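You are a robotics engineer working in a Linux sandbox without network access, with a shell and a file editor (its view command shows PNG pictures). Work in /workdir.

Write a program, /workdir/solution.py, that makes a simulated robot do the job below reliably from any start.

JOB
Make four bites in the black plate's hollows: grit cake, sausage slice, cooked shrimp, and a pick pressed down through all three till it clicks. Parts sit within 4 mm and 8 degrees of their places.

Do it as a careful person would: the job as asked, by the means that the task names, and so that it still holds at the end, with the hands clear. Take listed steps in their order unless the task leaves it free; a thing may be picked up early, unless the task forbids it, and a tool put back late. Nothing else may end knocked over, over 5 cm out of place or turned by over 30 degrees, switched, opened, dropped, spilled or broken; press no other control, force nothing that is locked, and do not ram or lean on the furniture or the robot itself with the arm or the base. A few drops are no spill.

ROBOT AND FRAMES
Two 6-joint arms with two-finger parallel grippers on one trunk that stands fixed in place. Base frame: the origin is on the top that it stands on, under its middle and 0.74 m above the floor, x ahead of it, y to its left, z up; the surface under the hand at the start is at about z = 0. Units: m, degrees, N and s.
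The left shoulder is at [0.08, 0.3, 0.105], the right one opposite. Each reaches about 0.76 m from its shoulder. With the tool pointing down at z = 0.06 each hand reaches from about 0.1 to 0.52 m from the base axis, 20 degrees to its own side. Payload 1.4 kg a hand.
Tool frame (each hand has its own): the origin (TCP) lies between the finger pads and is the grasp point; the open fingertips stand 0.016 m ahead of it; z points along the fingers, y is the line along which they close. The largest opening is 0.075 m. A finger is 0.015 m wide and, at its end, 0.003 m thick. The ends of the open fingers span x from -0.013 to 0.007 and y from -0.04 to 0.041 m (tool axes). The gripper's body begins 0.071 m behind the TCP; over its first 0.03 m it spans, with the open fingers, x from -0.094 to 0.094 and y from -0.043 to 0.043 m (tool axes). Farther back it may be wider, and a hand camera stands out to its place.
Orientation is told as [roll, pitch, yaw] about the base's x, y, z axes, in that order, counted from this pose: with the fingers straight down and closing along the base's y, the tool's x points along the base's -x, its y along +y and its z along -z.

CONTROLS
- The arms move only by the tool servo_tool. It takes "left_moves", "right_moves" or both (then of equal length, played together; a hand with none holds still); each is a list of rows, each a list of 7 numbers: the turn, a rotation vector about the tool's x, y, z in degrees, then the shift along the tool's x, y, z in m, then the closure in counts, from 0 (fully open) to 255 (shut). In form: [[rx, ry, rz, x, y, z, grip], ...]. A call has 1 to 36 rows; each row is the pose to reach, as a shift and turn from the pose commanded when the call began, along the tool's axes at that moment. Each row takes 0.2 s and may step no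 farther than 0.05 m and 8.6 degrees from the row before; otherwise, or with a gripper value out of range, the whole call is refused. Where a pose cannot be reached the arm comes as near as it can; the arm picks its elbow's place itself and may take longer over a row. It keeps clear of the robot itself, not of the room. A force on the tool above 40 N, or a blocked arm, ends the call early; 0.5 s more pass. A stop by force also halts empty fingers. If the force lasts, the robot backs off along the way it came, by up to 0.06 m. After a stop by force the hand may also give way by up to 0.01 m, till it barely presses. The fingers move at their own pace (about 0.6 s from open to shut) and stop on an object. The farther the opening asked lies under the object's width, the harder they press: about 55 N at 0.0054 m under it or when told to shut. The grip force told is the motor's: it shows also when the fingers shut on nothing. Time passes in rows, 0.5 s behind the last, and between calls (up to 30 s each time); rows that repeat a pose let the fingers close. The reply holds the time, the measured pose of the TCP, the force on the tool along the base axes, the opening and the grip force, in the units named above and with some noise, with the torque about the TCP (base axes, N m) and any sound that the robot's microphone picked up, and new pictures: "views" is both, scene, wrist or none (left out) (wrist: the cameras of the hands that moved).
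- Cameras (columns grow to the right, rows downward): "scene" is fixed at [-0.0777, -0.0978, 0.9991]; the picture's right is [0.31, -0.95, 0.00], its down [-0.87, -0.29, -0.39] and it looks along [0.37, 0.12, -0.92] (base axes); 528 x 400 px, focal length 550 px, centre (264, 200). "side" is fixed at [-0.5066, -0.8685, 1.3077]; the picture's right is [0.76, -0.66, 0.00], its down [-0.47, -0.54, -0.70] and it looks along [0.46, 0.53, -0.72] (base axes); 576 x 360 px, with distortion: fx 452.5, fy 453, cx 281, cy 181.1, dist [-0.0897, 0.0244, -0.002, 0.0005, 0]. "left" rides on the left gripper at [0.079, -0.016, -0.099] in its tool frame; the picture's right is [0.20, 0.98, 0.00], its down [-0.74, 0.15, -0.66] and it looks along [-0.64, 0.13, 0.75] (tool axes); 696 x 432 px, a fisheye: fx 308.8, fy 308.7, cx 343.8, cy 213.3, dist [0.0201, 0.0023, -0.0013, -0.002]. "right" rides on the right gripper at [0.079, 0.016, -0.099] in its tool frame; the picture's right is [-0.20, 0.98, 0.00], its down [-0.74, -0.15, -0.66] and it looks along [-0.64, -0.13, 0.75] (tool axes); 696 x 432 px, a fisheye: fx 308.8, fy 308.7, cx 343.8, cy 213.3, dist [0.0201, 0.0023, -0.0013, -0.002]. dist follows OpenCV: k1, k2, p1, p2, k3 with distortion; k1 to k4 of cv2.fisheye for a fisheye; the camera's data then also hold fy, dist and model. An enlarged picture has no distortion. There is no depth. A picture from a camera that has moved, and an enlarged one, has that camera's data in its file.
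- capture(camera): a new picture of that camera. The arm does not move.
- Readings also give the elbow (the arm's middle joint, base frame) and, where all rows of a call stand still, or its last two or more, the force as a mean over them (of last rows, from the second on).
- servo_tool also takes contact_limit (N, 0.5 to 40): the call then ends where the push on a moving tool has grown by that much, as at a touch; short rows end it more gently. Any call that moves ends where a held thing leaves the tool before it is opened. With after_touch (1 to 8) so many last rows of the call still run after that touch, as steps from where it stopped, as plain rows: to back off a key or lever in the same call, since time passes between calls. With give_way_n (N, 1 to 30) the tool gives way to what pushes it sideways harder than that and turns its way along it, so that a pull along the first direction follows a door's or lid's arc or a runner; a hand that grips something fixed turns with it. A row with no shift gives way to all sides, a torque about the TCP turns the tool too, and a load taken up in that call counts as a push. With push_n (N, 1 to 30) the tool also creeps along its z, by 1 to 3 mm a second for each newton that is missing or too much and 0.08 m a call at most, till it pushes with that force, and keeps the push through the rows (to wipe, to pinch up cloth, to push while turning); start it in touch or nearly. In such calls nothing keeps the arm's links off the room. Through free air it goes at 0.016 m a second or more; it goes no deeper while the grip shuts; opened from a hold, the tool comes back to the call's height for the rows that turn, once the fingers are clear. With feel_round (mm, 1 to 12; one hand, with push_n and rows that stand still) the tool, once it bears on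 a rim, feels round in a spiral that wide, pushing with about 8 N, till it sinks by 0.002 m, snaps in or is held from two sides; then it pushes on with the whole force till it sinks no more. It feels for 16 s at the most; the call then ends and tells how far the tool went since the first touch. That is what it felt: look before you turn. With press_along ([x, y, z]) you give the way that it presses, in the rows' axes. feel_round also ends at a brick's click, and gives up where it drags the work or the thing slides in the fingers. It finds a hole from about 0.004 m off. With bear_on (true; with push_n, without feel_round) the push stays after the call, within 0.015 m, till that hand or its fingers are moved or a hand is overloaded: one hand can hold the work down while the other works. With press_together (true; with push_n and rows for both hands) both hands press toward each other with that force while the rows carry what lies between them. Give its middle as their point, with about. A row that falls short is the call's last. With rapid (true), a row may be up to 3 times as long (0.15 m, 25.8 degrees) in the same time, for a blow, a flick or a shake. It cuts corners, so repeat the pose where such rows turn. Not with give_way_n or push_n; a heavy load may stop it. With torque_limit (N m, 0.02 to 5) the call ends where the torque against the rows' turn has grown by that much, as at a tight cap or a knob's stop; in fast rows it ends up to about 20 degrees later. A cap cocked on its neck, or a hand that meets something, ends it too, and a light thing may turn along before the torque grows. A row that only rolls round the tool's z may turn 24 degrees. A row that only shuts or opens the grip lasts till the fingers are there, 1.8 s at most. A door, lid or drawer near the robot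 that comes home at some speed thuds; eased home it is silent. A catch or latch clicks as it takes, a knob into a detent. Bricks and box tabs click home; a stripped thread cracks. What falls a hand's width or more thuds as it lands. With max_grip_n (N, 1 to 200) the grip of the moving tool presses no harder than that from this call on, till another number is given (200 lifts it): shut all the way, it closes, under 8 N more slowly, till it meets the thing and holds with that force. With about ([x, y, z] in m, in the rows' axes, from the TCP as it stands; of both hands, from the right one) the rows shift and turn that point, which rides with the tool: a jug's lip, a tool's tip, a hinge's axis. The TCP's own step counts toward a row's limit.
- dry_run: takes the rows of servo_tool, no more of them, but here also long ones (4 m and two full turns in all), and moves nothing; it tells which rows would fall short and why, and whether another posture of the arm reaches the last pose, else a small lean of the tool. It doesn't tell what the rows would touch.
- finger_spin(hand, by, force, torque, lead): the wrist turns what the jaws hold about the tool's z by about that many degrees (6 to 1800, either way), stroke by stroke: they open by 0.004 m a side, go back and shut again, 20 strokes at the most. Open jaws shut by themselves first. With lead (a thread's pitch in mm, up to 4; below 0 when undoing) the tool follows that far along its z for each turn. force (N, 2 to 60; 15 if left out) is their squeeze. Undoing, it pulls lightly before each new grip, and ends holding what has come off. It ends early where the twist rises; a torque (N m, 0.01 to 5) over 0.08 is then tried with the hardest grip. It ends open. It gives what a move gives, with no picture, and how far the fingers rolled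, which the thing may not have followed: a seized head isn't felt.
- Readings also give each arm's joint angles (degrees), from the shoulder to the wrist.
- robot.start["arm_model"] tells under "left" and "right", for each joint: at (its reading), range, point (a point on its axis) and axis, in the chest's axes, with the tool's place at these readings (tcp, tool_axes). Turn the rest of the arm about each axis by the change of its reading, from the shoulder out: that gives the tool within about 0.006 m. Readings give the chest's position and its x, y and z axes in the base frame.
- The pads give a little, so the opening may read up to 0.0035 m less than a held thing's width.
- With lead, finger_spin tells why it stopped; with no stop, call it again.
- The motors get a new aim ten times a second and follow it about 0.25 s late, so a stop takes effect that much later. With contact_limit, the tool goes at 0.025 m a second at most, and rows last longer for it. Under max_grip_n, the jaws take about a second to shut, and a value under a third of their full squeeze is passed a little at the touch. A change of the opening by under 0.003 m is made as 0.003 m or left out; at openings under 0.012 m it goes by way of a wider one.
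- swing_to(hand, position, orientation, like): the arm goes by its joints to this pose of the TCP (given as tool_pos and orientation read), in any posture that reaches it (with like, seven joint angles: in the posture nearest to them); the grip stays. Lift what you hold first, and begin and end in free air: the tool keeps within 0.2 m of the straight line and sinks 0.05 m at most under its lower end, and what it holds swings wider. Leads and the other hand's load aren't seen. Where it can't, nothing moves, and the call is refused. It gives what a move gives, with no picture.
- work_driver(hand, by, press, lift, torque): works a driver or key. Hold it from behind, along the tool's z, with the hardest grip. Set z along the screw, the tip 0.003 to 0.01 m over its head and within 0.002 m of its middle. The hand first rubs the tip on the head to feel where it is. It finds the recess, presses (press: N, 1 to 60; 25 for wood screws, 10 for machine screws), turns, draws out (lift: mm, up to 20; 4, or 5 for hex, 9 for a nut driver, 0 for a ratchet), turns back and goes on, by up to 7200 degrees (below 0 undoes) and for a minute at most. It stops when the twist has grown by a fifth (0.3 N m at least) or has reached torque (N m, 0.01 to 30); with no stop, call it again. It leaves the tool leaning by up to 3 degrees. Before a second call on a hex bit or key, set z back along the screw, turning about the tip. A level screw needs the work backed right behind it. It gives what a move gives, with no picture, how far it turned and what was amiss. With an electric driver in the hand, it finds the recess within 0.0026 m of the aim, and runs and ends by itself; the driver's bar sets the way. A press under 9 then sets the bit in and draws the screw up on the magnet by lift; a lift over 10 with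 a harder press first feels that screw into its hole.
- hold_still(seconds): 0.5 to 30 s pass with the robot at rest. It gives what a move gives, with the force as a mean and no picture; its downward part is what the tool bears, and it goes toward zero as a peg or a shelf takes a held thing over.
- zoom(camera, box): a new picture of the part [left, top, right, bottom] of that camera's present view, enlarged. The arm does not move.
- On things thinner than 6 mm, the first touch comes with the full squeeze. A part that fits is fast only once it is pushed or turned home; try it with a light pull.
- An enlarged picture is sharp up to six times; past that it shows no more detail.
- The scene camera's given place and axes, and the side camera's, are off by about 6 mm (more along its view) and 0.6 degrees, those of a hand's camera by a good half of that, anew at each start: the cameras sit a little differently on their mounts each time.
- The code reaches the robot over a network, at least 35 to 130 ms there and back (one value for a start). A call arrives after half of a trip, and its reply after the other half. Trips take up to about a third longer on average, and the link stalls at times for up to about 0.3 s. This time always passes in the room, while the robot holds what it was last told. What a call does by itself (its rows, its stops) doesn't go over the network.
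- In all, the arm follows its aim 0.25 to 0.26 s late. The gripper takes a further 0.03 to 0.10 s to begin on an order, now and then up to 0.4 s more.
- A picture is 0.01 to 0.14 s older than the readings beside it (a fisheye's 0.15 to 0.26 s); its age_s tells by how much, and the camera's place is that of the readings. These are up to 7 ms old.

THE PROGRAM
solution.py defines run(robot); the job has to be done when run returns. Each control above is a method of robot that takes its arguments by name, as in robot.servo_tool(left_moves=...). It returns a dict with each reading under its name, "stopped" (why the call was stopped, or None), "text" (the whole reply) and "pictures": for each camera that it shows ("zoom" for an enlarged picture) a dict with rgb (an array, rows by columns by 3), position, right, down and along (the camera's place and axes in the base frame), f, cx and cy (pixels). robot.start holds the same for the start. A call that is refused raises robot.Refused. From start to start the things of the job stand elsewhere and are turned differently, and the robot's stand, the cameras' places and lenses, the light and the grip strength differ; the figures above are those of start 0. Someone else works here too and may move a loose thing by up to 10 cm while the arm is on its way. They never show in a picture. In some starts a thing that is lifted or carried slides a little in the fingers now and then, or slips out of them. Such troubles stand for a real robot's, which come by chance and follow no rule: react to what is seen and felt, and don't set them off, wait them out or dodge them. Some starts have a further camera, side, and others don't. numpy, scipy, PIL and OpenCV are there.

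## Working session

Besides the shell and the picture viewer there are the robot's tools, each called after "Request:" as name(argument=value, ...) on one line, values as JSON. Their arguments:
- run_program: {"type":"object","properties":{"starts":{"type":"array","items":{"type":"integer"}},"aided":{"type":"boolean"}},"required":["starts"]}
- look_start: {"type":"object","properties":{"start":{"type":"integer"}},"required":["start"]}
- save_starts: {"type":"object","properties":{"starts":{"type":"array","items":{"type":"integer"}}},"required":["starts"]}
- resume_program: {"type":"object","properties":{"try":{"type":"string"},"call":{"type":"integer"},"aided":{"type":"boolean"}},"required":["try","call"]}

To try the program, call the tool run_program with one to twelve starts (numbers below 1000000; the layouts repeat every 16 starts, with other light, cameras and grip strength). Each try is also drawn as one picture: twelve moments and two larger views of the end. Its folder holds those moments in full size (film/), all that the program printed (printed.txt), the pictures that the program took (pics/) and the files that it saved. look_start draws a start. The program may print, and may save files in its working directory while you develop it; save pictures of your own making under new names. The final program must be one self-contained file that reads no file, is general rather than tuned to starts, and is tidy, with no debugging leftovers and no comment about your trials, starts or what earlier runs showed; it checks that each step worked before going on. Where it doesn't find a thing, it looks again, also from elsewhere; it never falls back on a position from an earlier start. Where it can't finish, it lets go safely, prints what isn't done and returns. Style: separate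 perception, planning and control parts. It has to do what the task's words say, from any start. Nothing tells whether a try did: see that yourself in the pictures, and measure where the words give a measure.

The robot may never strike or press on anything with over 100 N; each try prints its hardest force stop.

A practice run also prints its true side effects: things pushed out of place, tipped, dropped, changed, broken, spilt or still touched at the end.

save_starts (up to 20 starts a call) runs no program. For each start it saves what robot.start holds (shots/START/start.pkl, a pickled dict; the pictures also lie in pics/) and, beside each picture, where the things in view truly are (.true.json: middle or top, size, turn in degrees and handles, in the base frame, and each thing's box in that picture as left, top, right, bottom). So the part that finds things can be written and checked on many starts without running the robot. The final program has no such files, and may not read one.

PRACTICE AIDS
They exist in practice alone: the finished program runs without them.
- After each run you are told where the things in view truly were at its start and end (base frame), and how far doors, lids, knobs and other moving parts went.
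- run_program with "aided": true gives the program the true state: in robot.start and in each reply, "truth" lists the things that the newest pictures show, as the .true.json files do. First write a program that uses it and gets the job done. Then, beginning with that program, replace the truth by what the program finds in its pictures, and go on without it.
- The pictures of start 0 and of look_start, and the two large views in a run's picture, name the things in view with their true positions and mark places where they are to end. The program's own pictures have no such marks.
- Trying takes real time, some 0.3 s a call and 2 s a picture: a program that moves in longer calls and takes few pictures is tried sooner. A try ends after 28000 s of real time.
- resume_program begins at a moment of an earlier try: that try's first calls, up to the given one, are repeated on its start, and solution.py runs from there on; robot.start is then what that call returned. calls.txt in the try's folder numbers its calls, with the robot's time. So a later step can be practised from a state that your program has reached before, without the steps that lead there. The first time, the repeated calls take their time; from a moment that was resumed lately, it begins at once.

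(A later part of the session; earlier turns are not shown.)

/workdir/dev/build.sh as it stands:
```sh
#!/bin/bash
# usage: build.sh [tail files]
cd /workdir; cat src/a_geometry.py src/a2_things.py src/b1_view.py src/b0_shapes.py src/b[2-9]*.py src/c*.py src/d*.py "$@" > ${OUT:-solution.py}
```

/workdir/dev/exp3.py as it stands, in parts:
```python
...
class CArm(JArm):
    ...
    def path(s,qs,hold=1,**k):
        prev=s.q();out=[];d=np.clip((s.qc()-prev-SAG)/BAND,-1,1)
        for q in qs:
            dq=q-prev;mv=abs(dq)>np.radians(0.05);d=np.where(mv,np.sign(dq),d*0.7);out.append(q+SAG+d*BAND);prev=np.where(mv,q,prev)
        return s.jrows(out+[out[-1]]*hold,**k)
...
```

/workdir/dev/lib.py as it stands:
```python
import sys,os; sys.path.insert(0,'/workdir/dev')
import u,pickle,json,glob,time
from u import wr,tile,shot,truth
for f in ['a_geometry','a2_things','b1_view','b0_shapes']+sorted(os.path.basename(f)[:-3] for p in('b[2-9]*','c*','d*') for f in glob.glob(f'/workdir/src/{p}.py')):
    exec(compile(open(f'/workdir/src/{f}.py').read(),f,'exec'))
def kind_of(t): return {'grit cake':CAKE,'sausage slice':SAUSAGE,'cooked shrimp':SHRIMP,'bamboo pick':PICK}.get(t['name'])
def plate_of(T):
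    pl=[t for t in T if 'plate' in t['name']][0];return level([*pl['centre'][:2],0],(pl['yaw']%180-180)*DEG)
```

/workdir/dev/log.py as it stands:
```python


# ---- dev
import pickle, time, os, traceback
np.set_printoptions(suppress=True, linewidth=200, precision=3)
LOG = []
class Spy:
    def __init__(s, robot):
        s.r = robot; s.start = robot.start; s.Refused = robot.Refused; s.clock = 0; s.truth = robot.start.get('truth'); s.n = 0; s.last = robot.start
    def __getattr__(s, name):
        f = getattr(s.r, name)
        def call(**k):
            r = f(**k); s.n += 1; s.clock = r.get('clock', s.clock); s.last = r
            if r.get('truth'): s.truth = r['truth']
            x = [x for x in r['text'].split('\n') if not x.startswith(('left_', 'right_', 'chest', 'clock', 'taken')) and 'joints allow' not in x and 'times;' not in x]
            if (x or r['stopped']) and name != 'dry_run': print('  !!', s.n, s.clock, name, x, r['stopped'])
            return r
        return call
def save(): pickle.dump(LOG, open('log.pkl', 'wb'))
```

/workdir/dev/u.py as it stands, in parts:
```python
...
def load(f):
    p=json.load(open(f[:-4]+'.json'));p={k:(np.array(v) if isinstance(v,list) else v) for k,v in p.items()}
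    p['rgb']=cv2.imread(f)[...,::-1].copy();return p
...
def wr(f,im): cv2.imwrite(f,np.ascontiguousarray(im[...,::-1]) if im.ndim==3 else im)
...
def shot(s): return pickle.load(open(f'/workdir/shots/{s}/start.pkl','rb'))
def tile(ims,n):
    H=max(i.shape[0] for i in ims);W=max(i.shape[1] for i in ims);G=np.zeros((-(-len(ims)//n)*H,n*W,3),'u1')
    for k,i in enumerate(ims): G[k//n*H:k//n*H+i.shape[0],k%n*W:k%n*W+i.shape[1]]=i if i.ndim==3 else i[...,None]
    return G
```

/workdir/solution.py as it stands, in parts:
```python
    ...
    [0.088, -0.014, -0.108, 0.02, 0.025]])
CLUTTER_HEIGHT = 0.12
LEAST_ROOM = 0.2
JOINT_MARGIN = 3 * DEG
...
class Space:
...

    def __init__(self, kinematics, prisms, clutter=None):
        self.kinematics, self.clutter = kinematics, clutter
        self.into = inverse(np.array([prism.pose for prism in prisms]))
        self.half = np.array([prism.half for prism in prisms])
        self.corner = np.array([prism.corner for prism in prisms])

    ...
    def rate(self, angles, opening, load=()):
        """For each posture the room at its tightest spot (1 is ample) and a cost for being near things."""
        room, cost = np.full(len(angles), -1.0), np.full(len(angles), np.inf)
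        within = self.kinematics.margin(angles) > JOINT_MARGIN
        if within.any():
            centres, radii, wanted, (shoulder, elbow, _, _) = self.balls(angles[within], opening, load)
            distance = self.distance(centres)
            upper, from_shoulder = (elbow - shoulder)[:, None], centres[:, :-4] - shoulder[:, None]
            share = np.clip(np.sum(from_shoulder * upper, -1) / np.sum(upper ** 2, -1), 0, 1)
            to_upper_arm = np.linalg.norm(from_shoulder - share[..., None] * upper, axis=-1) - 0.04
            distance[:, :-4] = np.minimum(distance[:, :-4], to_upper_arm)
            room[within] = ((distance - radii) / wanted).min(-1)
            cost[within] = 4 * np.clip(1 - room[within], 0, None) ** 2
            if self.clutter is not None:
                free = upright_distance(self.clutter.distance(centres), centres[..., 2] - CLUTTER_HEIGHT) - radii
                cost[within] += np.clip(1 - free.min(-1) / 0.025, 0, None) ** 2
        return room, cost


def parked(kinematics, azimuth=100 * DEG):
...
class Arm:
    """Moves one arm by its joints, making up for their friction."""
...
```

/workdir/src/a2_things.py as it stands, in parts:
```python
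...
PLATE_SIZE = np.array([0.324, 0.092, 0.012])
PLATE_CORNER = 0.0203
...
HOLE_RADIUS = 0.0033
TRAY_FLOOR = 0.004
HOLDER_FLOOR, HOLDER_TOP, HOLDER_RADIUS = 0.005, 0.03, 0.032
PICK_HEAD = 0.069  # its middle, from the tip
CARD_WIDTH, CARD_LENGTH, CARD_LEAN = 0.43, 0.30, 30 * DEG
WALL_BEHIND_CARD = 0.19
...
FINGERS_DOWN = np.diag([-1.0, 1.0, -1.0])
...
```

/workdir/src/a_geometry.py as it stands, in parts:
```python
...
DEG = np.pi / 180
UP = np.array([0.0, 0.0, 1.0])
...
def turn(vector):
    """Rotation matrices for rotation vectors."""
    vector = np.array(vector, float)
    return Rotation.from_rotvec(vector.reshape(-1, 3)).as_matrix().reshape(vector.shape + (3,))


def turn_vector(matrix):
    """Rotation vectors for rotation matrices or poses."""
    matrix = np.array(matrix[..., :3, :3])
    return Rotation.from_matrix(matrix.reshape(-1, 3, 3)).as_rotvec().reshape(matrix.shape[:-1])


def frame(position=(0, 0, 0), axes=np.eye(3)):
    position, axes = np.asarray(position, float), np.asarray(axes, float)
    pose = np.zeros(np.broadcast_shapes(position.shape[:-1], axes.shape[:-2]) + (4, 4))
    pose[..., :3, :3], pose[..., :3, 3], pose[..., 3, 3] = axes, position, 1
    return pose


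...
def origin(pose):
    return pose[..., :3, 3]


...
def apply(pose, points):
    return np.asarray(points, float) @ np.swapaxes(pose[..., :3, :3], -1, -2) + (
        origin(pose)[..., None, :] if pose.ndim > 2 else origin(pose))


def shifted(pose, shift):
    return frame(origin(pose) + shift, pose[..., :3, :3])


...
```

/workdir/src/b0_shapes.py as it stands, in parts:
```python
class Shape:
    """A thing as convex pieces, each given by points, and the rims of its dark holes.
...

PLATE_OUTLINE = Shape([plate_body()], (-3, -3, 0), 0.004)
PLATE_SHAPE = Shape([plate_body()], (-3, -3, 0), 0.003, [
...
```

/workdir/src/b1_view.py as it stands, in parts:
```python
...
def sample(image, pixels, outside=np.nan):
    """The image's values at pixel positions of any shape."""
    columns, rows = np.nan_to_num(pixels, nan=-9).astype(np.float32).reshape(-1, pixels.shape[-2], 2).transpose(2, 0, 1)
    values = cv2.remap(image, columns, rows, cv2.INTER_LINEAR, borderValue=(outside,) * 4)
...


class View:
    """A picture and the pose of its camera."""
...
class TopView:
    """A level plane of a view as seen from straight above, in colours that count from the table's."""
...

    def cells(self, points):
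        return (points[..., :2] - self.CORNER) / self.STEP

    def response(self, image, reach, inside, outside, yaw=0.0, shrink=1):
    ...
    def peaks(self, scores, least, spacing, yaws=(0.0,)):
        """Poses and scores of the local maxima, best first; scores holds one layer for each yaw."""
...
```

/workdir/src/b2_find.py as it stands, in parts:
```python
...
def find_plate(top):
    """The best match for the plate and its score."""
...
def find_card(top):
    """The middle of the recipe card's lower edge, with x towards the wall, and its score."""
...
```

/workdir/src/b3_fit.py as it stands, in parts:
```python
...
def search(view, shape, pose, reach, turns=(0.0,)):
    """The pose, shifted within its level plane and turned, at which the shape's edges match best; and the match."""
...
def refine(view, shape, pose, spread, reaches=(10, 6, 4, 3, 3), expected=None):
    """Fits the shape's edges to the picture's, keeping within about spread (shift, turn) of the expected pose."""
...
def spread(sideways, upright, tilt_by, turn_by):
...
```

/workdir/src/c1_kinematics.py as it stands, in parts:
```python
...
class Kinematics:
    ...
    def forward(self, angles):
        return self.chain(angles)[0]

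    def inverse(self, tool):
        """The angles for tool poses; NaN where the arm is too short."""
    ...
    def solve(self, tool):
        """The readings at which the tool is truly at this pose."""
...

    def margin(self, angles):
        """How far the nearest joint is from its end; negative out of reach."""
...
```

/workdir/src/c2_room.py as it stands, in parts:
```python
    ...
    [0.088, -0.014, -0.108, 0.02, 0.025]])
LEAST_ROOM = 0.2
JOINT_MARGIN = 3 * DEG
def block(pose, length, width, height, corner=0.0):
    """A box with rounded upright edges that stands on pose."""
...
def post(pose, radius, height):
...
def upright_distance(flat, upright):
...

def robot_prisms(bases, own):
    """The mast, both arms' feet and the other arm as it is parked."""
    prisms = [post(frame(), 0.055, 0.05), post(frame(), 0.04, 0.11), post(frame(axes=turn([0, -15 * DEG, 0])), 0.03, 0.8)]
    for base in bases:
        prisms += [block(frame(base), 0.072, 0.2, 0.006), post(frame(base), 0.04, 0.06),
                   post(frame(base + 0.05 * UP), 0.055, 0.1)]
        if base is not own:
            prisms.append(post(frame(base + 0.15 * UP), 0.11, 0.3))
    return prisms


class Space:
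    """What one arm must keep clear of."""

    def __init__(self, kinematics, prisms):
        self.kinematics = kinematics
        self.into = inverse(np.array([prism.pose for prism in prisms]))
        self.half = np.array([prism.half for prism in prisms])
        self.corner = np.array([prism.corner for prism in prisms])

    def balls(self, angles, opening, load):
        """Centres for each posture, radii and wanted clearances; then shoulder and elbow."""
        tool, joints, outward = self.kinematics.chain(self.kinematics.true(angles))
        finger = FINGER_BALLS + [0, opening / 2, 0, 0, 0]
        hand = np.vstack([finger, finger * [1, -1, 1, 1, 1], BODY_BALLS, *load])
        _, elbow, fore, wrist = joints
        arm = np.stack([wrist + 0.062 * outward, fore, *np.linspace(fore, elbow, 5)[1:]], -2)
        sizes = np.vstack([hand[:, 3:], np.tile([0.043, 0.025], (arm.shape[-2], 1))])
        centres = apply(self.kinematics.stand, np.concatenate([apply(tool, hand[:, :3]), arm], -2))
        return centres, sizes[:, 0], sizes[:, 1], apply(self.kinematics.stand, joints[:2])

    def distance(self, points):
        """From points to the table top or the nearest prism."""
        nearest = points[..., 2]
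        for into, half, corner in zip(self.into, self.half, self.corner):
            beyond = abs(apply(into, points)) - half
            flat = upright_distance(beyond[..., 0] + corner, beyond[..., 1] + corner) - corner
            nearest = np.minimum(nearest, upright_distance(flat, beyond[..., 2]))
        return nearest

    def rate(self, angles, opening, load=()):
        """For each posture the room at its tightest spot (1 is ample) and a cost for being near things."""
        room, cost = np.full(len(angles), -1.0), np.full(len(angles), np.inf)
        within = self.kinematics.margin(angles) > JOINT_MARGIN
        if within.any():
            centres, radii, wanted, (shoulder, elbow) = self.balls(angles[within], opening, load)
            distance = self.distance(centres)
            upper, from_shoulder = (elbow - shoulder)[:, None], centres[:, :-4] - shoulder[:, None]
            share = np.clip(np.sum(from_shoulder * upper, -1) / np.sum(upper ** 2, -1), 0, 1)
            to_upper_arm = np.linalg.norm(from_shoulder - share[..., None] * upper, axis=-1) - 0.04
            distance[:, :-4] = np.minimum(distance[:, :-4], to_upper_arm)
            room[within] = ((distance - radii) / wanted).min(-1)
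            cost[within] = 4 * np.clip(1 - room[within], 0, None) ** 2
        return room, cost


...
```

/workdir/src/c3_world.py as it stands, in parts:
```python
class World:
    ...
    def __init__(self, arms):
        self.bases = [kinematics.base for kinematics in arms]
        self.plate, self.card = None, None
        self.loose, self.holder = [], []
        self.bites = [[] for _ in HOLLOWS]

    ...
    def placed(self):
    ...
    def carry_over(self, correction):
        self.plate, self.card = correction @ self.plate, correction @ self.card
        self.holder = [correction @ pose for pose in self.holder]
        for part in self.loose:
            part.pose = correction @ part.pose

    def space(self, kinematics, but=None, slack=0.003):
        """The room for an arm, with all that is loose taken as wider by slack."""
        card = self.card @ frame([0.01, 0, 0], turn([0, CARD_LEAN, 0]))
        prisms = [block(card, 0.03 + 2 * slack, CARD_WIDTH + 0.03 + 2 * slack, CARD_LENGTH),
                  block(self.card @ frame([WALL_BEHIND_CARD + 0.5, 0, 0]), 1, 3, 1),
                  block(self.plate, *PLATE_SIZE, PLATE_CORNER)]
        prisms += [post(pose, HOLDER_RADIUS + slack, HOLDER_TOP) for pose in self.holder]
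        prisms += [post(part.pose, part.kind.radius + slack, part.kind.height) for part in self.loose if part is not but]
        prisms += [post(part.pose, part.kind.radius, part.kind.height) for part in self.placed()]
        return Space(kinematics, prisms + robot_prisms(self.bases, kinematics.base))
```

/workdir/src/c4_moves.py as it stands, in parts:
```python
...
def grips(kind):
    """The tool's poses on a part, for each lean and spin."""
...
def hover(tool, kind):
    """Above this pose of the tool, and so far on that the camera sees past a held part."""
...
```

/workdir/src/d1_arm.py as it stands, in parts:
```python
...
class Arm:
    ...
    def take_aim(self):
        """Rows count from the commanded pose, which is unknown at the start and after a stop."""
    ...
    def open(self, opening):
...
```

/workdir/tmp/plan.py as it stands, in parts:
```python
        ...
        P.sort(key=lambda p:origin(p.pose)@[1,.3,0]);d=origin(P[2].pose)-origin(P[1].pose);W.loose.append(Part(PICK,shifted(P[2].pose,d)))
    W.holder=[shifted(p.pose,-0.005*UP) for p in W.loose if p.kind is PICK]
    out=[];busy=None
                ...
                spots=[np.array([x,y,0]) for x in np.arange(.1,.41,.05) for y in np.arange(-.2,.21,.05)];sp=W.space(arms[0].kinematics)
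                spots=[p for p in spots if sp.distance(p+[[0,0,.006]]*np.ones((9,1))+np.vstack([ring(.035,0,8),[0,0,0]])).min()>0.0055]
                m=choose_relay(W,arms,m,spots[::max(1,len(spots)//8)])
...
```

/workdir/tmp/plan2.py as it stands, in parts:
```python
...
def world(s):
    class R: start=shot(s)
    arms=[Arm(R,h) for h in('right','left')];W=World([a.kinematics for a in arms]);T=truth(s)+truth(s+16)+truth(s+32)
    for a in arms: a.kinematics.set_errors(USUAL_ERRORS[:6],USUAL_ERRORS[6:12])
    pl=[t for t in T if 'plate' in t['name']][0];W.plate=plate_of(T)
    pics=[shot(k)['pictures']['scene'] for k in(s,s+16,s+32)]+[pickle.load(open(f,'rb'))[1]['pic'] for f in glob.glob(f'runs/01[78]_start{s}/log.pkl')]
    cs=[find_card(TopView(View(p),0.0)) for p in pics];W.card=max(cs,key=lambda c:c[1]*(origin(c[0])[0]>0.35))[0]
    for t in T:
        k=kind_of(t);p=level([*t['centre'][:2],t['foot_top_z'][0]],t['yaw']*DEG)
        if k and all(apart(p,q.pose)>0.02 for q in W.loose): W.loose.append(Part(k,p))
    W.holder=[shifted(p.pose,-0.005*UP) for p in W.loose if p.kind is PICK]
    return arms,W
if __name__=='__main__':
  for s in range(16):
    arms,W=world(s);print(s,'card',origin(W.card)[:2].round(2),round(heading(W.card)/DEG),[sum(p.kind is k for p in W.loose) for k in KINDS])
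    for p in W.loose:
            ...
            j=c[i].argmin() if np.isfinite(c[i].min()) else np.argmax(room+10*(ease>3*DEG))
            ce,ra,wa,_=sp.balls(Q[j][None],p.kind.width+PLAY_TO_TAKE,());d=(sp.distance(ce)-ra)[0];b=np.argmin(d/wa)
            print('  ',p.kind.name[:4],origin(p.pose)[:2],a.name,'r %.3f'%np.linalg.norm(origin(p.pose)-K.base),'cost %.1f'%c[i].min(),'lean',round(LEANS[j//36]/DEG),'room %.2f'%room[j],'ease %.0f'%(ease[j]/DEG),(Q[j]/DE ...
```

View /workdir/tmp/a.png

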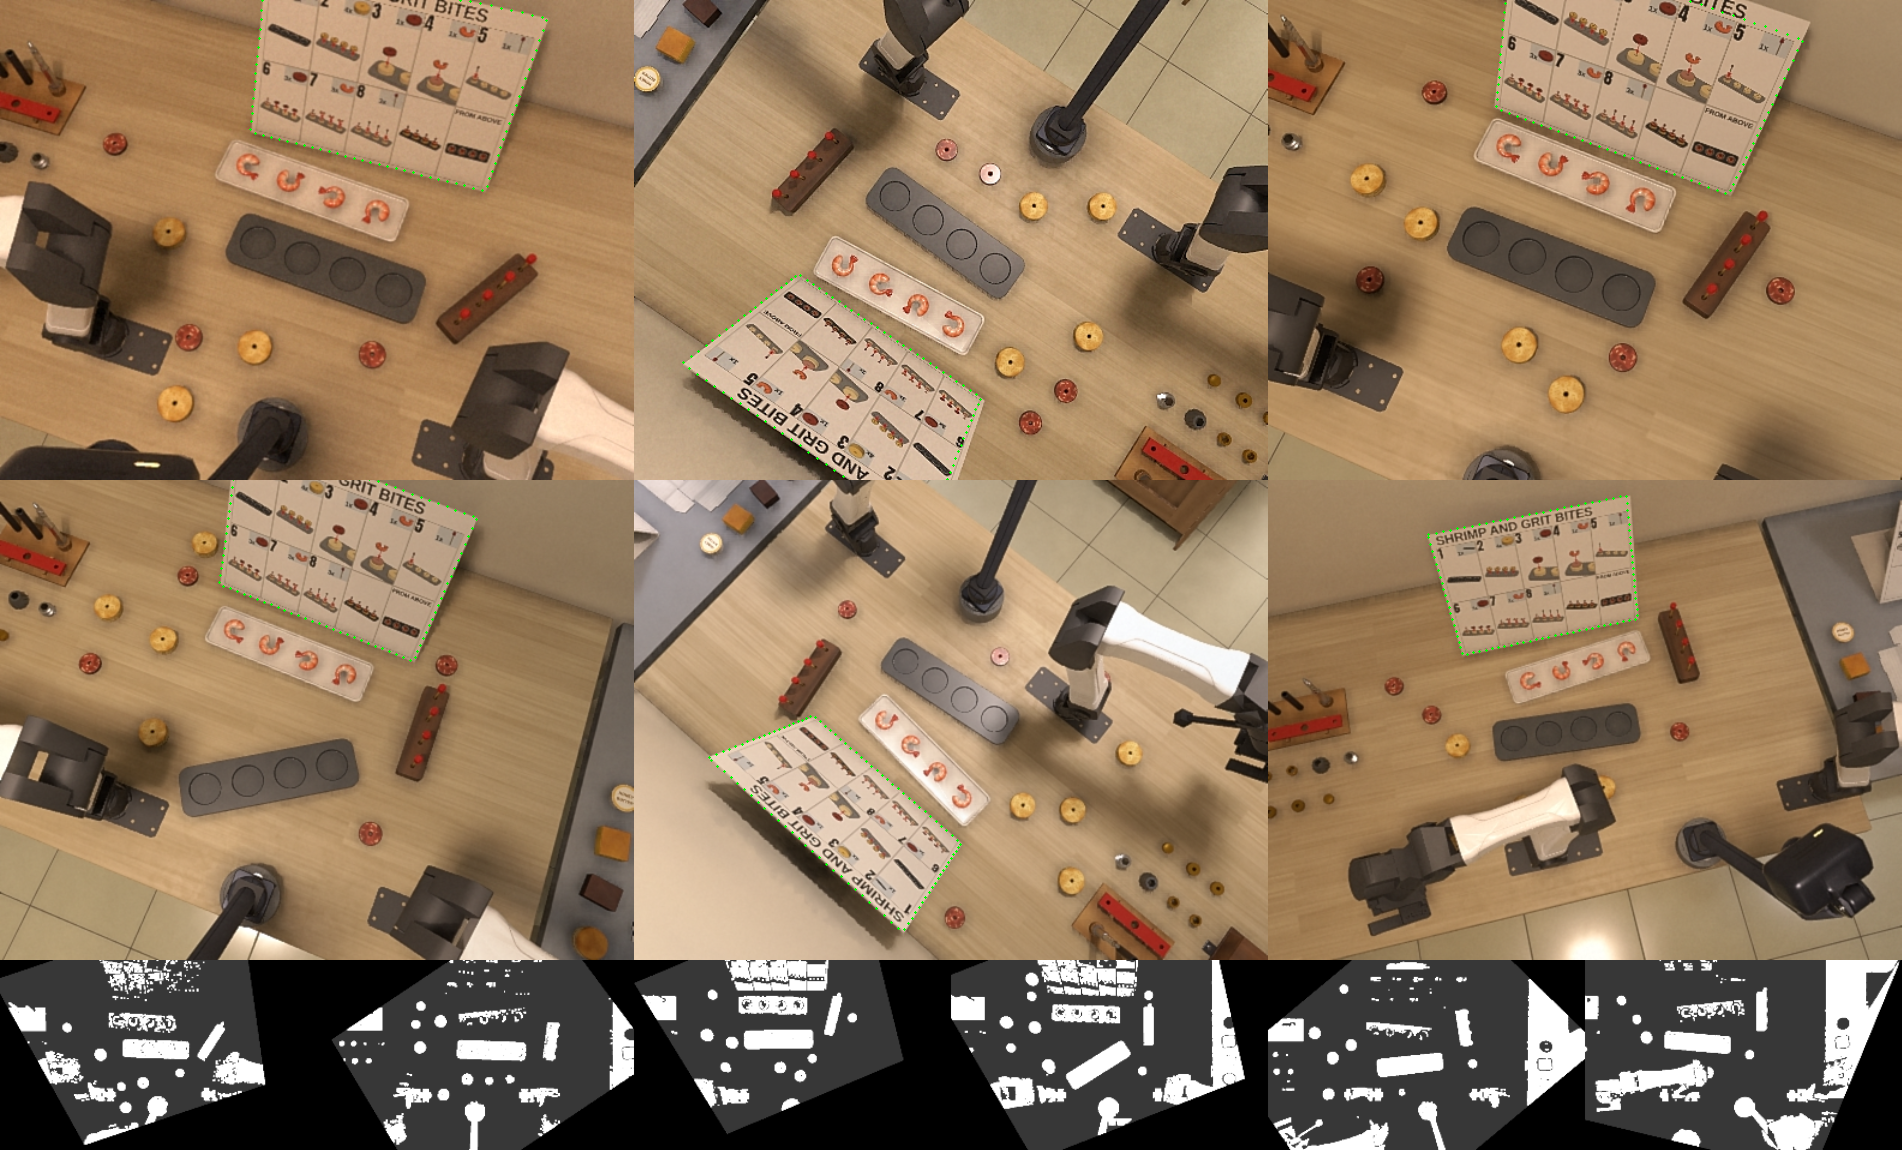

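```bash
cd /workdir && python3 - <<'E'
import re
def sub(f,a,b,n=1):
    s=open(f).read();assert a in s,(f,a);open(f,'w').write(s.replace(a,b))
sub('src/a2_things.py','CARD_WIDTH, CARD_LENGTH, CARD_LEAN = 0.43, 0.30, 30 * DEG','CARD_WIDTH, CARD_LENGTH, CARD_LEAN = 0.42, 0.297, 32 * DEG')
sub('src/a2_things.py','TRAY_FLOOR = 0.004\nHOLDER_FLOOR, HOLDER_TOP, HOLDER_RADIUS = 0.005, 0.03, 0.032','TRAY_FLOOR, TRAY_RADIUS = 0.004, 0.05  # the radius is that of the piece under one part\nHOLDER_FLOOR, HOLDER_TOP, HOLDER_RADIUS = 0.005, 0.03, 0.032')
sub('src/b0_shapes.py','PLATE_OUTLINE =','''CARD_SHAPE = Shape([np.array([[up * np.sin(CARD_LEAN), side * CARD_WIDTH / 2, up * np.cos(CARD_LEAN)]
                              for up in (0, CARD_LENGTH) for side in (-1, 1)])], (-2, -4, 1), 0.005)
PLATE_OUTLINE =''')
sub('src/c2_room.py','''prisms):
        self.kinematics = kinematics''','''prisms, clutter=None):
        self.kinematics, self.clutter = kinematics, clutter''')
sub('src/c2_room.py','''        return room, cost
''','''            if self.clutter is not None:
                aside = sample(self.clutter, TopView.cells(centres), 1.0)
                free = upright_distance(aside, centres[..., 2] - CLUTTER_HEIGHT) - radii
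                cost[within] += np.clip((0.02 - free.min(-1)) / 0.05, 0, 2)
        return room, cost
''')
sub('src/c2_room.py','LEAST_ROOM = 0.2','CLUTTER_HEIGHT = 0.12\nLEAST_ROOM = 0.2')
sub('src/c2_room.py','"""What one arm must keep clear of."""','"""What one arm must keep clear of. clutter is a top view of the distance to things that are no part of the job."""')
s=open('src/c2_room.py').read()
a=s.index('class Space');s=s[:a]+'''def prism_distance(prisms, points):
    """From points to the nearest prism."""
    nearest = np.inf
    for pose, half, corner in prisms:
        beyond = abs(apply(inverse(pose), points)) - half
        flat = upright_distance(beyond[..., 0] + corner, beyond[..., 1] + corner) - corner
        nearest = np.minimum(nearest, upright_distance(flat, beyond[..., 2]))
    return nearest


'''+s[a:]
a=s.index('        self.into = inverse');b=s.index('    def balls');s=s[:a]+'\n'+s[b:]
s=s.replace('self.kinematics, self.clutter = kinematics, clutter','self.kinematics, self.prisms, self.clutter = kinematics, prisms, clutter')
a=s.index('    def distance(self');b=s.index('    def rate');s=s[:a]+s[b:]
s=s.replace('distance = self.distance(centres)','distance = np.minimum(prism_distance(self.prisms, centres), centres[..., 2])')
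open('src/c2_room.py','w').write(s)
sub('src/b1_view.py','''    def cells(self, points):
        return (points[..., :2] - self.CORNER) / self.STEP
''','''    @classmethod
    def cells(cls, points):
        return (points[..., :2] - cls.CORNER) / cls.STEP

    def bare(self):
        """Where the table itself shows."""
        odd = (abs(self.red) > 0.12) | (abs(self.yellow) > 0.14) | (self.light < -1.1)
        return self.seen & (cv2.morphologyEx(np.uint8(odd), cv2.MORPH_OPEN, np.ones((5, 5))) == 0)
''')
s=open('src/c3_world.py').read()
s=s.replace('self.plate, self.card = None, None\n        self.loose, self.holder = [], []','self.plate, self.card, self.clutter = None, None, None\n        self.loose, self.stands = [], []')
s=s.replace('self.holder = [correction @ pose for pose in self.holder]','self.stands = [stand._replace(pose=correction @ stand.pose) for stand in self.stands]')
a=s.index('    def space');s=s[:a]+'''    def prisms(self, but=None, slack=0.003):
        """All things on the table but one, those that are less well known taken as wider by slack."""
        card = self.card @ frame(axes=turn([0, CARD_LEAN, 0])) @ frame([0.1, 0, 0])
        prisms = [block(card, 0.2 + 2 * slack, CARD_WIDTH + 2 * slack, CARD_LENGTH),
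                  block(self.card @ frame([WALL_BEHIND_CARD + 0.5, 0, 0]), 1, 3, 1),
                  block(self.plate, *PLATE_SIZE, PLATE_CORNER), *self.stands]
        prisms += [post(part.pose, part.kind.radius + slack, part.kind.height) for part in self.loose if part is not but]
        return prisms + [post(part.pose, part.kind.radius, part.kind.height) for part in self.placed()]

    def space(self, kinematics, but=None, slack=0.003):
        return Space(kinematics, self.prisms(but, slack) + robot_prisms(self.bases, kinematics.base), self.clutter)

    def map_clutter(self, tops):
        """Clutter is what hides the table in all of these top views and belongs to nothing known."""
        known = prism_distance(self.prisms() + robot_prisms(self.bases), tops[0].points) < 0.045
        clear = np.uint8(known | np.any([top.bare() for top in tops], axis=0) | ~np.any([top.seen for top in tops], axis=0))
        outside, inside = (cv2.distanceTransform(mask, cv2.DIST_L2, 5) for mask in (clear, 1 - clear))
        self.clutter = np.minimum(outside - inside, 1000) * TopView.STEP

    def free_spots(self, top):
        """Places between the arms where a part can be set down."""
        free = cv2.distanceTransform(np.uint8(top.bare()), cv2.DIST_L2, 5) * top.STEP
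        free = np.minimum(free, prism_distance(self.prisms() + robot_prisms(self.bases), top.points))
        between = (abs(top.points[..., 1]) < 0.3) & (abs(top.points[..., 0] - 0.25) < 0.2)
        return [origin(pose) for pose, _ in top.peaks([free * between], 0.04, 0.07)]
'''
open('src/c3_world.py','w').write(s)
sub('src/c2_room.py','def robot_prisms(bases, own):','def robot_prisms(bases, own=None):')
for f in('tmp/plan.py','tmp/plan2.py'):
    sub(f,"W.holder=[shifted(p.pose,-0.005*UP) for p","W.stands=[post(shifted(p.pose,-0.005*UP),HOLDER_RADIUS,HOLDER_TOP) for p")
sub('tmp/plan2.py',"sp.distance(ce)","prism_distance(sp.prisms,ce)")
sub('tmp/plan.py',"sp.distance(","prism_distance(sp.prisms,")
sub('tmp/plan2.py',"cs=[find_card(TopView(View(p),0.0)) for p in pics];W.card=max(cs,key=lambda c:c[1]*(origin(c[0])[0]>0.35))[0]","""cs=[]
    for p in pics:
        v=View(p);P=refine(v,PLATE_OUTLINE,find_plate(TopView(v,0.012))[0],spread(.01,.01,.01,3),(5,4,3,2)).pose;v.pose=W.plate@inverse(P)@v.pose
        cs.append(refine(v,CARD_SHAPE,find_card(TopView(v,0.0))[0],spread(.02,.0001,.01,3),(10,8,6,4,3)))
    W.card=max(cs,key=lambda c:c.support*(origin(c.pose)[0]>0.35)).pose;print([(origin(c.pose)[:2].round(3).tolist(),round(c.support,2)) for c in cs if c.support>0.6])""")
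sub('tmp/plan2.py',"  for s in range(16):\n    arms,W=world(s);","  for s in range(16):\n    arms,W=world(s);pickle.dump((W.plate,W.card),open(f'tmp/card{s}.pkl','wb'));")
E
OMP_NUM_THREADS=1 python3 tmp/plan2.py 2>&1 | sed 's/np.float64//g'
```

```text
[([0.486, 0.002], (0.76)), ([0.485, 0.003], (0.91)), ([0.485, 0.003], (0.79)), ([0.486, 0.002], (0.78))]
0 card [0.48 0.  ] 2 [4, 4, 4, 3]
   saus [ 0.157 -0.295] right r 0.097 cost 4.0 lean -30 room 0.25 ease 12 [-40.  -0. 130.  77.  15. -29.] ball 32 [ 0.139 -0.283  0.156] 0.0062
[([0.488, -0.049], (0.89)), ([0.493, -0.049], (0.89)), ([0.488, -0.051], (0.91)), ([0.488, -0.049], (0.89))]
1 card [ 0.49 -0.05] 0 [4, 4, 4, 3]
[([0.545, 0.199], (0.91))]
2 card [0.54 0.2 ] 0 [4, 4, 4, 3]
   grit [0.159 0.343] left r 0.108 cost 2.2 lean -20 room 0.39 ease 14 [ 54.  -8. 129.  76. -11.  33.] ball 31 [0.144 0.301 0.156] 0.0098
[([0.445, 0.043], (0.71)), ([0.438, 0.049], (0.78)), ([0.442, 0.047], (0.76))]
3 card [0.44 0.05] 0 [4, 4, 4, 3]
[([0.536, -0.2], (0.87)), ([0.536, -0.2], (0.87)), ([0.539, -0.2], (0.88)), ([0.536, -0.2], (0.87))]
4 card [ 0.54 -0.2 ] 1 [4, 4, 4, 3]
   saus [ 0.615 -0.477] right r 0.583 cost 4.0 lean 46 room 0.39 ease 32 [-26.  58.  35.  59.  38.  51.] ball 11 [ 0.583 -0.433  0.119] 0.0139
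[([0.509, 0.067], (0.87))]
5 card [0.51 0.07] -2 [4, 4, 4, 3]
[([0.54, 0.08], (0.77)), ([0.53, 0.084], (0.91))]
6 card [0.53 0.08] 0 [4, 4, 4, 3]
[([0.544, 0.05], (0.71)), ([0.543, 0.051], (0.87)), ([0.544, 0.05], (0.8)), ([0.544, 0.05], (0.71))]
7 card [0.54 0.05] 0 [4, 4, 4, 3]
[([0.484, 0.051], (0.87)), ([0.487, 0.05], (0.88)), ([0.487, 0.051], (0.91))]
8 card [0.49 0.05] 0 [4, 4, 4, 3]
[([0.529, 0.131], (0.86))]
9 card [0.53 0.13] 0 [4, 4, 4, 3]
   saus [0.602 0.391] left r 0.550 cost 3.0 lean -30 room 0.45 ease 12 [ 22.  59.  36.  76. -29. 106.] ball 31 [0.601 0.369 0.156] 0.0112
[([0.542, 0.099], (0.86)), ([0.542, 0.1], (0.84)), ([0.537, 0.103], (0.87))]
10 card [0.54 0.1 ] 0 [4, 4, 4, 3]
   grit [0.608 0.382] left r 0.554 cost 1.9 lean -30 room 0.92 ease 10 [ 21.  59.  37.  76. -29. 108.] ball 31 [0.607 0.36  0.161] 0.0292
[([0.544, -0.097], (0.87)), ([0.538, -0.098], (0.9)), ([0.544, -0.099], (0.86))]
11 card [ 0.54 -0.1 ] 1 [4, 4, 4, 3]
   saus [ 0.132 -0.38 ] right r 0.108 cost 2.2 lean -10 room 0.30 ease 18 [-71. -18. 133.  73.   5. -38.] ball 32 [ 0.142 -0.312  0.141] 0.0075
[([0.523, 0.084], (0.82)), ([0.523, 0.084], (0.88))]
12 card [0.52 0.08] -2 [4, 4, 4, 3]
   grit [0.601 0.357] left r 0.544 cost 1.9 lean 38 room 0.71 ease 25 [ 13.  52.  41.  66. -33. -56.] ball 25 [0.582 0.322 0.122] 0.0176
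[([0.543, -0.176], (0.82))]
13 card [ 0.54 -0.18] 0 [4, 4, 4, 3]
[([0.544, 0.002], (0.86)), ([0.544, 0.003], (0.78)), ([0.543, 0.003], (0.86))]
14 card [0.54 0.  ] 1 [4, 4, 4, 3]
[([0.442, 0.098], (0.78)), ([0.438, 0.097], (0.84))]
15 card [0.44 0.1 ] -1 [4, 4, 4, 3]
   saus [-0.029  0.32 ] left r 0.091 cost inf lean -30 room 0.02 ease 11 [122.  -3. 131.  77.  15. -26.] ball 32 [-0.014  0.303  0.156] 0.0005
   saus [0.563 0.392] left r 0.511 cost 1.7 lean -20 room 0.59 ease 12 [ 21.  50.  49.  75. -19. 106.] ball 32 [0.599 0.366 0.151] 0.0146
```

```bash
cd /workdir && cat > tmp/plan3.py <<'E'
import sys; sys.path.insert(0,"/workdir/tmp")
from plan2 import *
import lib
arms,W=world(15);a=arms[1];K=a.kinematics;p=min(W.loose,key=lambda p:np.linalg.norm(origin(p.pose)-K.base));sp=W.space(K,p)
lib.LEANS=LEANS=np.arange(-40,51,5)*DEG
tl=(p.pose@grips(p.kind)).reshape(-1,4,4);Q=K.solve(tl);Q2=K.solve(hover(tl,p.kind));op=p.kind.width+PLAY_TO_TAKE
r1,r2=sp.rate(Q,op)[0],sp.rate(Q2,op)[0];e1,e2=K.margin(Q)/DEG,K.margin(Q2)/DEG
for lo in range(-120,120,20):
    m=np.flatnonzero((Q[:,5]/DEG>=lo)&(Q[:,5]/DEG<lo+20)&(e1>3))
    if not len(m): continue
    j=m[np.argmax(np.minimum(r1,r2+0.3)[m])]
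    ce,ra,wa,(sh,el)=sp.balls(Q[j][None],op,());d=(np.minimum(prism_distance(sp.prisms,ce),ce[...,2])-ra)[0];b=np.argmin(d/wa)
    print('lean',round(LEANS[j//36]/DEG),(Q[j]/DEG).round(),'room %.2f %.2f ease %.0f %.0f'%(r1[j],r2[j],e1[j],e2[j]),'ball',b,(ce[0,b]-K.base).round(3),'%.4f %.2f'%(d[b],d[b]/wa[b]))
print(K.shoulder,K.links,K.hand)
E
OMP_NUM_THREADS=1 python3 tmp/plan3.py | tail -14
python3 - <<'E'
import sys; sys.path.insert(0,"/workdir/dev")
from lib import *
ims=[]
for s,k,box in((4,0,(60,60,260,200)),(4,1,(60,20,330,220)),(12,1,(280,100,440,300))):
    m=pickle.load(open(f'runs/018_start{s}/log.pkl','rb'))[1]['more'][k];im=m[3]['rgb'][box[1]:box[3],box[0]:box[2]];ims.append(cv2.resize(im,None,fx=2.4,fy=2.4,interpolation=cv2.INTER_CUBIC))
wr('tmp/a.png',tile(ims,3))
E
```

```text
[([0.442, 0.098], np.float64(0.78)), ([0.438, 0.097], np.float64(0.84))]
lean 25 [-170.  -39.  139.   87.  -24. -110.] room -1.36 -1.31 ease 3 3 ball 23 [-0.034  0.019  0.097] -0.0340 -1.36
lean 35 [-144.  -60.  145.   89.  -36.  -83.] room -1.41 -1.41 ease 13 4 ball 22 [-0.024  0.029  0.078] -0.0353 -1.41
lean 30 [-160.  -62.  145.   83.  -28.  -65.] room -1.17 -1.17 ease 13 10 ball 22 [-0.028  0.034  0.081] -0.0293 -1.17
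lean -10 [133. -27. 137.  76.   7. -41.] room -0.66 0.06 ease 15 15 ball 22 [-0.035  0.044  0.081] -0.0165 -0.66
lean -30 [122.  -3. 131.  77.  15. -26.] room 0.02 0.38 ease 24 11 ball 32 [-0.074  0.003  0.156] 0.0005 0.02
lean -40 [126.  12. 125.  81.  16. -18.] room -0.17 0.52 ease 21 6 ball 24 [-0.058  0.137  0.018] -0.0004 -0.02
lean -40 [-152.   11.  125.   81.  -15.   18.] room -0.16 0.53 ease 21 6 ball 11 [-0.113 -0.099  0.018] -0.0004 -0.02
lean -35 [-146.    3.  129.   78.  -16.   23.] room 0.02 0.41 ease 23 9 ball 31 [-0.075  0.017  0.157] 0.0029 0.11
lean -10 [-160.  -27.  137.   76.   -7.   41.] room -0.63 0.07 ease 13 15 ball 9 [-0.051 -0.025  0.081] -0.0158 -0.63
lean 30 [134. -62. 145.  84.  29.  65.] room -1.14 -1.14 ease 14 10 ball 9 [-0.04  -0.019  0.081] -0.0286 -1.14
lean 35 [118. -59. 145.  89.  36.  83.] room -1.39 -1.39 ease 13 4 ball 9 [-0.034 -0.017  0.078] -0.0347 -1.39
lean 25 [144. -39. 139.  87.  24. 110.] room -1.35 -1.33 ease 4 3 ball 10 [-0.039 -0.003  0.097] -0.0337 -1.35
(np.float64(0.020000999975001255), np.float64(0.1052)) [0.264 0.252 0.074] [ 0.044 -0.     0.166]
```

View /workdir/tmp/a.png

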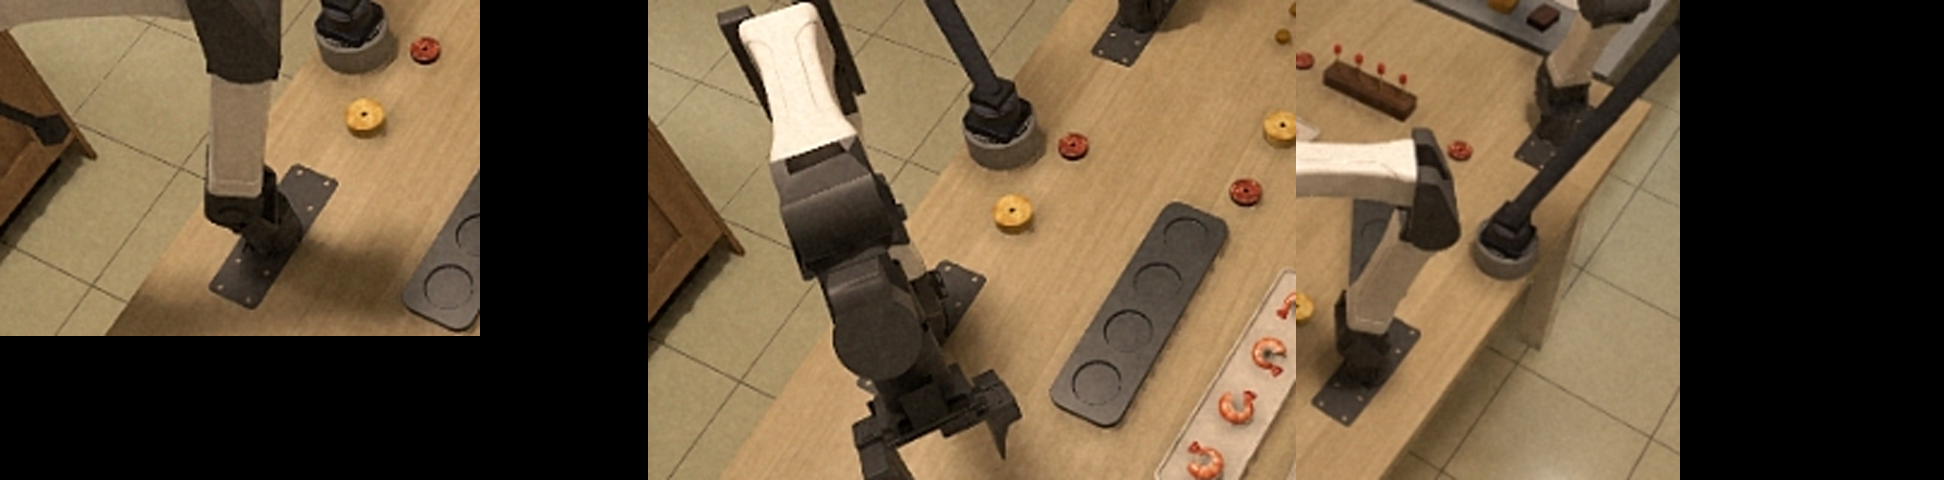

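```bash
cd /workdir && cat > tmp/run.py <<'E'
def run(robot):
    a=Arm(robot,'left');K=a.kinematics;a.take_aim();first=True
    for lean,spin,z in [(l,s,z) for z in(0.018,0.065) for l,s in((0,0),(-10,0),(-20,0),(-30,0),(-35,0),(-10,25),(-20,25),(-30,25),(-35,25),(-20,-25),(-30,-25),(-35,-25),(-20,45),(-30,45),(-30,-45),(0,45),(0,90),(-30,90))]:
        R=turn([0,0,spin*DEG])@turn([0,-lean*DEG,0])@FINGERS_DOWN;rs=np.r_[0.3,0.22,np.linspace(0.17,0.038,34)]
        P=frame(K.base+np.outer(rs,[1,0,0])+z*UP,R);P[0,2,3]=0.1;st=inverse(K.forward(a.aim))@P
        r=robot.dry_run(left_moves=[[*(turn_vector(s)/DEG).tolist(),*origin(s).tolist(),60] for s in st])
        LOG.append((lean,spin,z,rs,P,r['text']))
        if first: print(r['text'][:900]);first=False
    save()
E
dev/build.sh dev/log.py tmp/run.py
```

```text
(no output)
```

Request:
run_program(starts=[15])

```text
start 15: the program ran to its end; ended at 3 s after 37 calls; force stops 0; side effects: none; picture: runs/019_start15/film.png
truly, at the start (base frame, m): long stoneware plate middle [0.205, 0.079, 0.006], turned -84.0 degrees; grit cake middle [0.065, 0.465, 0.01], turned -43.0 degrees; sausage slice middle [-0.029, 0.32, 0.005], turned -78.0 degrees; cooked shrimp middle [0.367, 0.249, 0.011], turned -85.0 degrees; grit cake middle [0.238, 0.444, 0.01], turned -86.0 degrees; sausage slice middle [0.563, 0.392, 0.005], turned -164.0 degrees; cooked shrimp middle [0.361, 0.171, 0.011], turned 5.0 degrees; grit cake middle [0.298, 0.357, 0.01], turned 32.0 degrees; sausage slice middle [0.073, 0.116, 0.005], turned -66.0 degrees; cooked shrimp middle [0.354, 0.095, 0.011], turned 120.0 degrees; grit cake middle [0.354, 0.528, 0.01], turned -81.0 degrees; sausage slice middle [0.209, -0.22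, 0.005], turned 180.0 degrees; cooked shrimp middle [0.346, 0.017, 0.011], turned -165.0 degrees; bamboo pick middle [0.314, -0.183, 0.044], turned -81.0 degrees; bamboo pick middle [0.36, -0.175, 0.044], turned -81.0 degrees; bamboo pick middle [0.405, -0.168, 0.044], turned -81.0 degrees
truly, at the end (base frame, m): long stoneware plate middle [0.205, 0.079, 0.006], turned -84.0 degrees; grit cake middle [0.065, 0.465, 0.01], turned -43.0 degrees; sausage slice middle [-0.029, 0.32, 0.005], turned -78.0 degrees; cooked shrimp middle [0.367, 0.249, 0.011], turned -85.0 degrees; grit cake middle [0.238, 0.444, 0.01], turned -86.0 degrees; sausage slice middle [0.563, 0.392, 0.005], turned -164.0 degrees; cooked shrimp middle [0.361, 0.171, 0.011], turned 5.0 degrees; grit cake middle [0.298, 0.357, 0.01], turned 32.0 degrees; sausage slice middle [0.073, 0.116, 0.005], turned -66.0 degrees; cooked shrimp middle [0.354, 0.095, 0.011], turned 120.0 degrees; grit cake middle [0.354, 0.528, 0.01], turned -81.0 degrees; sausage slice middle [0.209, -0.22, 0.005], turned 180.0 degrees; cooked shrimp middle [0.346, 0.017, 0.011], turned -165.0 degrees; bamboo pick middle [0.314, -0.183, 0.044], turned -81.0 degrees; bamboo pick middle [0.36, -0.175, 0.044], turned -81.0 degrees; bamboo pick middle [0.405, -0.168, 0.044], turned -81.0 degrees
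left hand would fall short: row 6, 7, 8, 9, 10, 11, 12, 13, 14, 15, 16, 17, 18, 19, 20, 21, 22, 23, 24, 25, 26, 27, 28, 29, 30, 31, 32, 33, 34, 35, 36 (row 6: the arm would meet the robot's body; short by 0.007 m and 0.0 degrees; no clear posture reaches the last pose from here)
```

```bash
cd /workdir && cat > tmp/dry.py <<'E'
import sys,re; sys.path.insert(0,"/workdir/dev")
from lib import *
class R: start=shot(15)
a=Arm(R,'left');K=a.kinematics;sp=Space(K,robot_prisms([K.base],K.base))
for lean,spin,z,rs,P,t in pickle.load(open('runs/019_start15/log.pkl','rb')):
    m=re.search(r'\(row (\d+): ([^;]*); short by ([\d.]+)',t)
    if not m: print(lean,spin,z,t[:60]);continue
    i=int(m[1])-1;Q=K.inverse(P);Qr=Q-K.sag(Q);room=sp.rate(Qr,0.057)[0];mine=rs[np.argmax(room<0.0)]
    ce,ra,wa,_=sp.balls(Qr[i][None],0.057,());d=(prism_distance(sp.prisms,ce)-ra)[0];b=d.argmin()
    print(lean,spin,z,'stops at %.3f'%rs[i],m[2][14:],m[3],'| mine %.3f room there %.2f'%(mine,room[i]),b,(ce[0,b]-K.base).round(3),(Q[i]/DEG).round()[1:4])
E
python3 tmp/dry.py
```

```text
0 0 0.018 stops at 0.158 meet the robot's body 0.007 | mine 0.162 room there -0.21 32 [ 0.07  -0.014  0.126] [-10. 125.  65.]
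-10 0 0.018 stops at 0.138 meet the robot's body 0.006 | mine 0.142 room there -0.23 32 [ 0.07  -0.014  0.14 ] [ -4. 123.  71.]
-20 0 0.018 stops at 0.300  end (1 is at the shoulder) 0.016 | mine 0.300 room there -1.00 38 [0.172 0.    0.321] [ 35.  57. 108.]
-30 0 0.018 stops at 0.300  end (1 is at the shoulder) 0.027 | mine 0.300 room there -1.00 38 [0.206 0.    0.292] [ 45.  47. 119.]
-35 0 0.018 stops at 0.300  end (1 is at the shoulder) 0.029 | mine 0.300 room there -1.00 38 [0.222 0.    0.276] [ 50.  41. 124.]
-10 25 0.018 stops at 0.090 meet the robot's body 0.007 | mine 0.138 room there -1.52 31 [ 0.023 -0.016  0.14 ] [-17. 133.  74.]
-20 25 0.018 stops at 0.300  end (1 is at the shoulder) 0.013 | mine 0.300 room there -1.00 38 [0.163 0.017 0.327] [ 33.  61. 105.]
-30 25 0.018 stops at 0.300  end (1 is at the shoulder) 0.026 | mine 0.300 room there -1.00 38 [0.195 0.024 0.301] [ 42.  51. 116.]
-35 25 0.018 stops at 0.300  end (1 is at the shoulder) 0.028 | mine 0.300 room there -1.00 38 [0.21  0.028 0.286] [ 47.  46. 121.]
-20 -25 0.018 stops at 0.300  end (1 is at the shoulder) 0.014 | mine 0.300 room there -1.00 38 [ 0.163 -0.017  0.327] [ 33.  61. 105.]
-30 -25 0.018 stops at 0.300  end (1 is at the shoulder) 0.026 | mine 0.300 room there -1.00 38 [ 0.195 -0.024  0.301] [ 42.  51. 116.]
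-35 -25 0.018 stops at 0.300  end (1 is at the shoulder) 0.028 | mine 0.300 room there -1.00 38 [ 0.21  -0.028  0.286] [ 47.  46. 121.]
-20 45 0.018 stops at 0.066 meet the robot's body 0.006 | mine 0.300 room there -1.17 31 [ 0.024 -0.022  0.15 ] [-13. 135.  77.]
-30 45 0.018 stops at 0.300  end (1 is at the shoulder) 0.024 | mine 0.300 room there -1.00 38 [0.173 0.038 0.317] [ 36.  60. 109.]
-30 -45 0.018 stops at 0.300  end (1 is at the shoulder) 0.024 | mine 0.300 room there -1.00 38 [ 0.173 -0.038  0.317] [ 36.  60. 109.]
0 45 0.018 stops at 0.094 meet the robot's body 0.004 | mine 0.122 room there -0.73 31 [ 0.022 -0.052  0.126] [-30. 137.  72.]
0 90 0.018 stops at 0.126 meet the robot's body 0.005 | mine 0.126 room there -0.03 9 [0.072 0.01  0.083] [-29. 137.  72.]
-30 90 0.018 stops at 0.110 meet the robot's body 0.007 | mine 0.114 room there -0.16 9 [0.056 0.041 0.069] [ -5. 134.  74.]
0 0 0.065 stops at 0.138 meet the robot's body 0.004 | mine 0.146 room there -0.31 32 [ 0.05  -0.014  0.173] [-19. 120.  79.]
-10 0 0.065 stops at 0.114 meet the robot's body 0.003 | mine 0.130 room there -0.51 32 [ 0.046 -0.014  0.187] [-14. 120.  84.]
-20 0 0.065 stops at 0.300  end (1 is at the shoulder) 0.016 | mine 0.300 room there -1.00 38 [0.172 0.    0.321] [ 35.  57. 108.]
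-30 0 0.065 stops at 0.300  end (1 is at the shoulder) 0.027 | mine 0.300 room there -1.00 38 [0.206 0.    0.292] [ 45.  47. 119.]
-35 0 0.065 stops at 0.300  end (1 is at the shoulder) 0.029 | mine 0.300 room there -1.00 38 [0.222 0.    0.276] [ 50.  41. 124.]
-10 25 0.065 stops at 0.070 meet the robot's body 0.004 | mine 0.126 room there -1.46 0 [0.051 0.025 0.052] [-26. 127.  89.]
-20 25 0.065 stops at 0.300  end (1 is at the shoulder) 0.013 | mine 0.300 room there -1.00 38 [0.163 0.017 0.327] [ 33.  61. 105.]
-30 25 0.065 stops at 0.300  end (1 is at the shoulder) 0.026 | mine 0.300 room there -1.00 38 [0.195 0.024 0.301] [ 42.  51. 116.]
-35 25 0.065 stops at 0.300  end (1 is at the shoulder) 0.028 | mine 0.300 room there -1.00 38 [0.21  0.028 0.286] [ 47.  46. 121.]
-20 -25 0.065 stops at 0.300  end (1 is at the shoulder) 0.014 | mine 0.300 room there -1.00 38 [ 0.163 -0.017  0.327] [ 33.  61. 105.]
-30 -25 0.065 stops at 0.300  end (1 is at the shoulder) 0.026 | mine 0.300 room there -1.00 38 [ 0.195 -0.024  0.301] [ 42.  51. 116.]
-35 -25 0.065 stops at 0.300  end (1 is at the shoulder) 0.028 | mine 0.300 room there -1.00 38 [ 0.21  -0.028  0.286] [ 47.  46. 121.]
-20 45 0.065 stops at 0.086 meet the robot's body 0.003 | mine 0.300 room there -0.39 0 [0.058 0.016 0.053] [-14. 124.  89.]
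-30 45 0.065 stops at 0.300  end (1 is at the shoulder) 0.024 | mine 0.300 room there -1.00 38 [0.173 0.038 0.317] [ 36.  60. 109.]
-30 -45 0.065 stops at 0.300  end (1 is at the shoulder) 0.024 | mine 0.300 room there -1.00 38 [ 0.173 -0.038  0.317] [ 36.  60. 109.]
0 45 0.065 stops at 0.098 meet the robot's body 0.003 | mine 0.086 room there 0.13 31 [ 0.026 -0.052  0.173] [-32. 127.  84.]
0 90 0.065 stops at 0.122 meet the robot's body 0.006 | mine 0.126 room there -0.19 9 [0.068 0.01  0.13 ] [-32. 128.  85.]
-30 90 0.065 stops at 0.118 meet the robot's body 0.004 | mine 0.118 room there -0.02 9 [0.064 0.041 0.116] [-11. 127.  87.]
```

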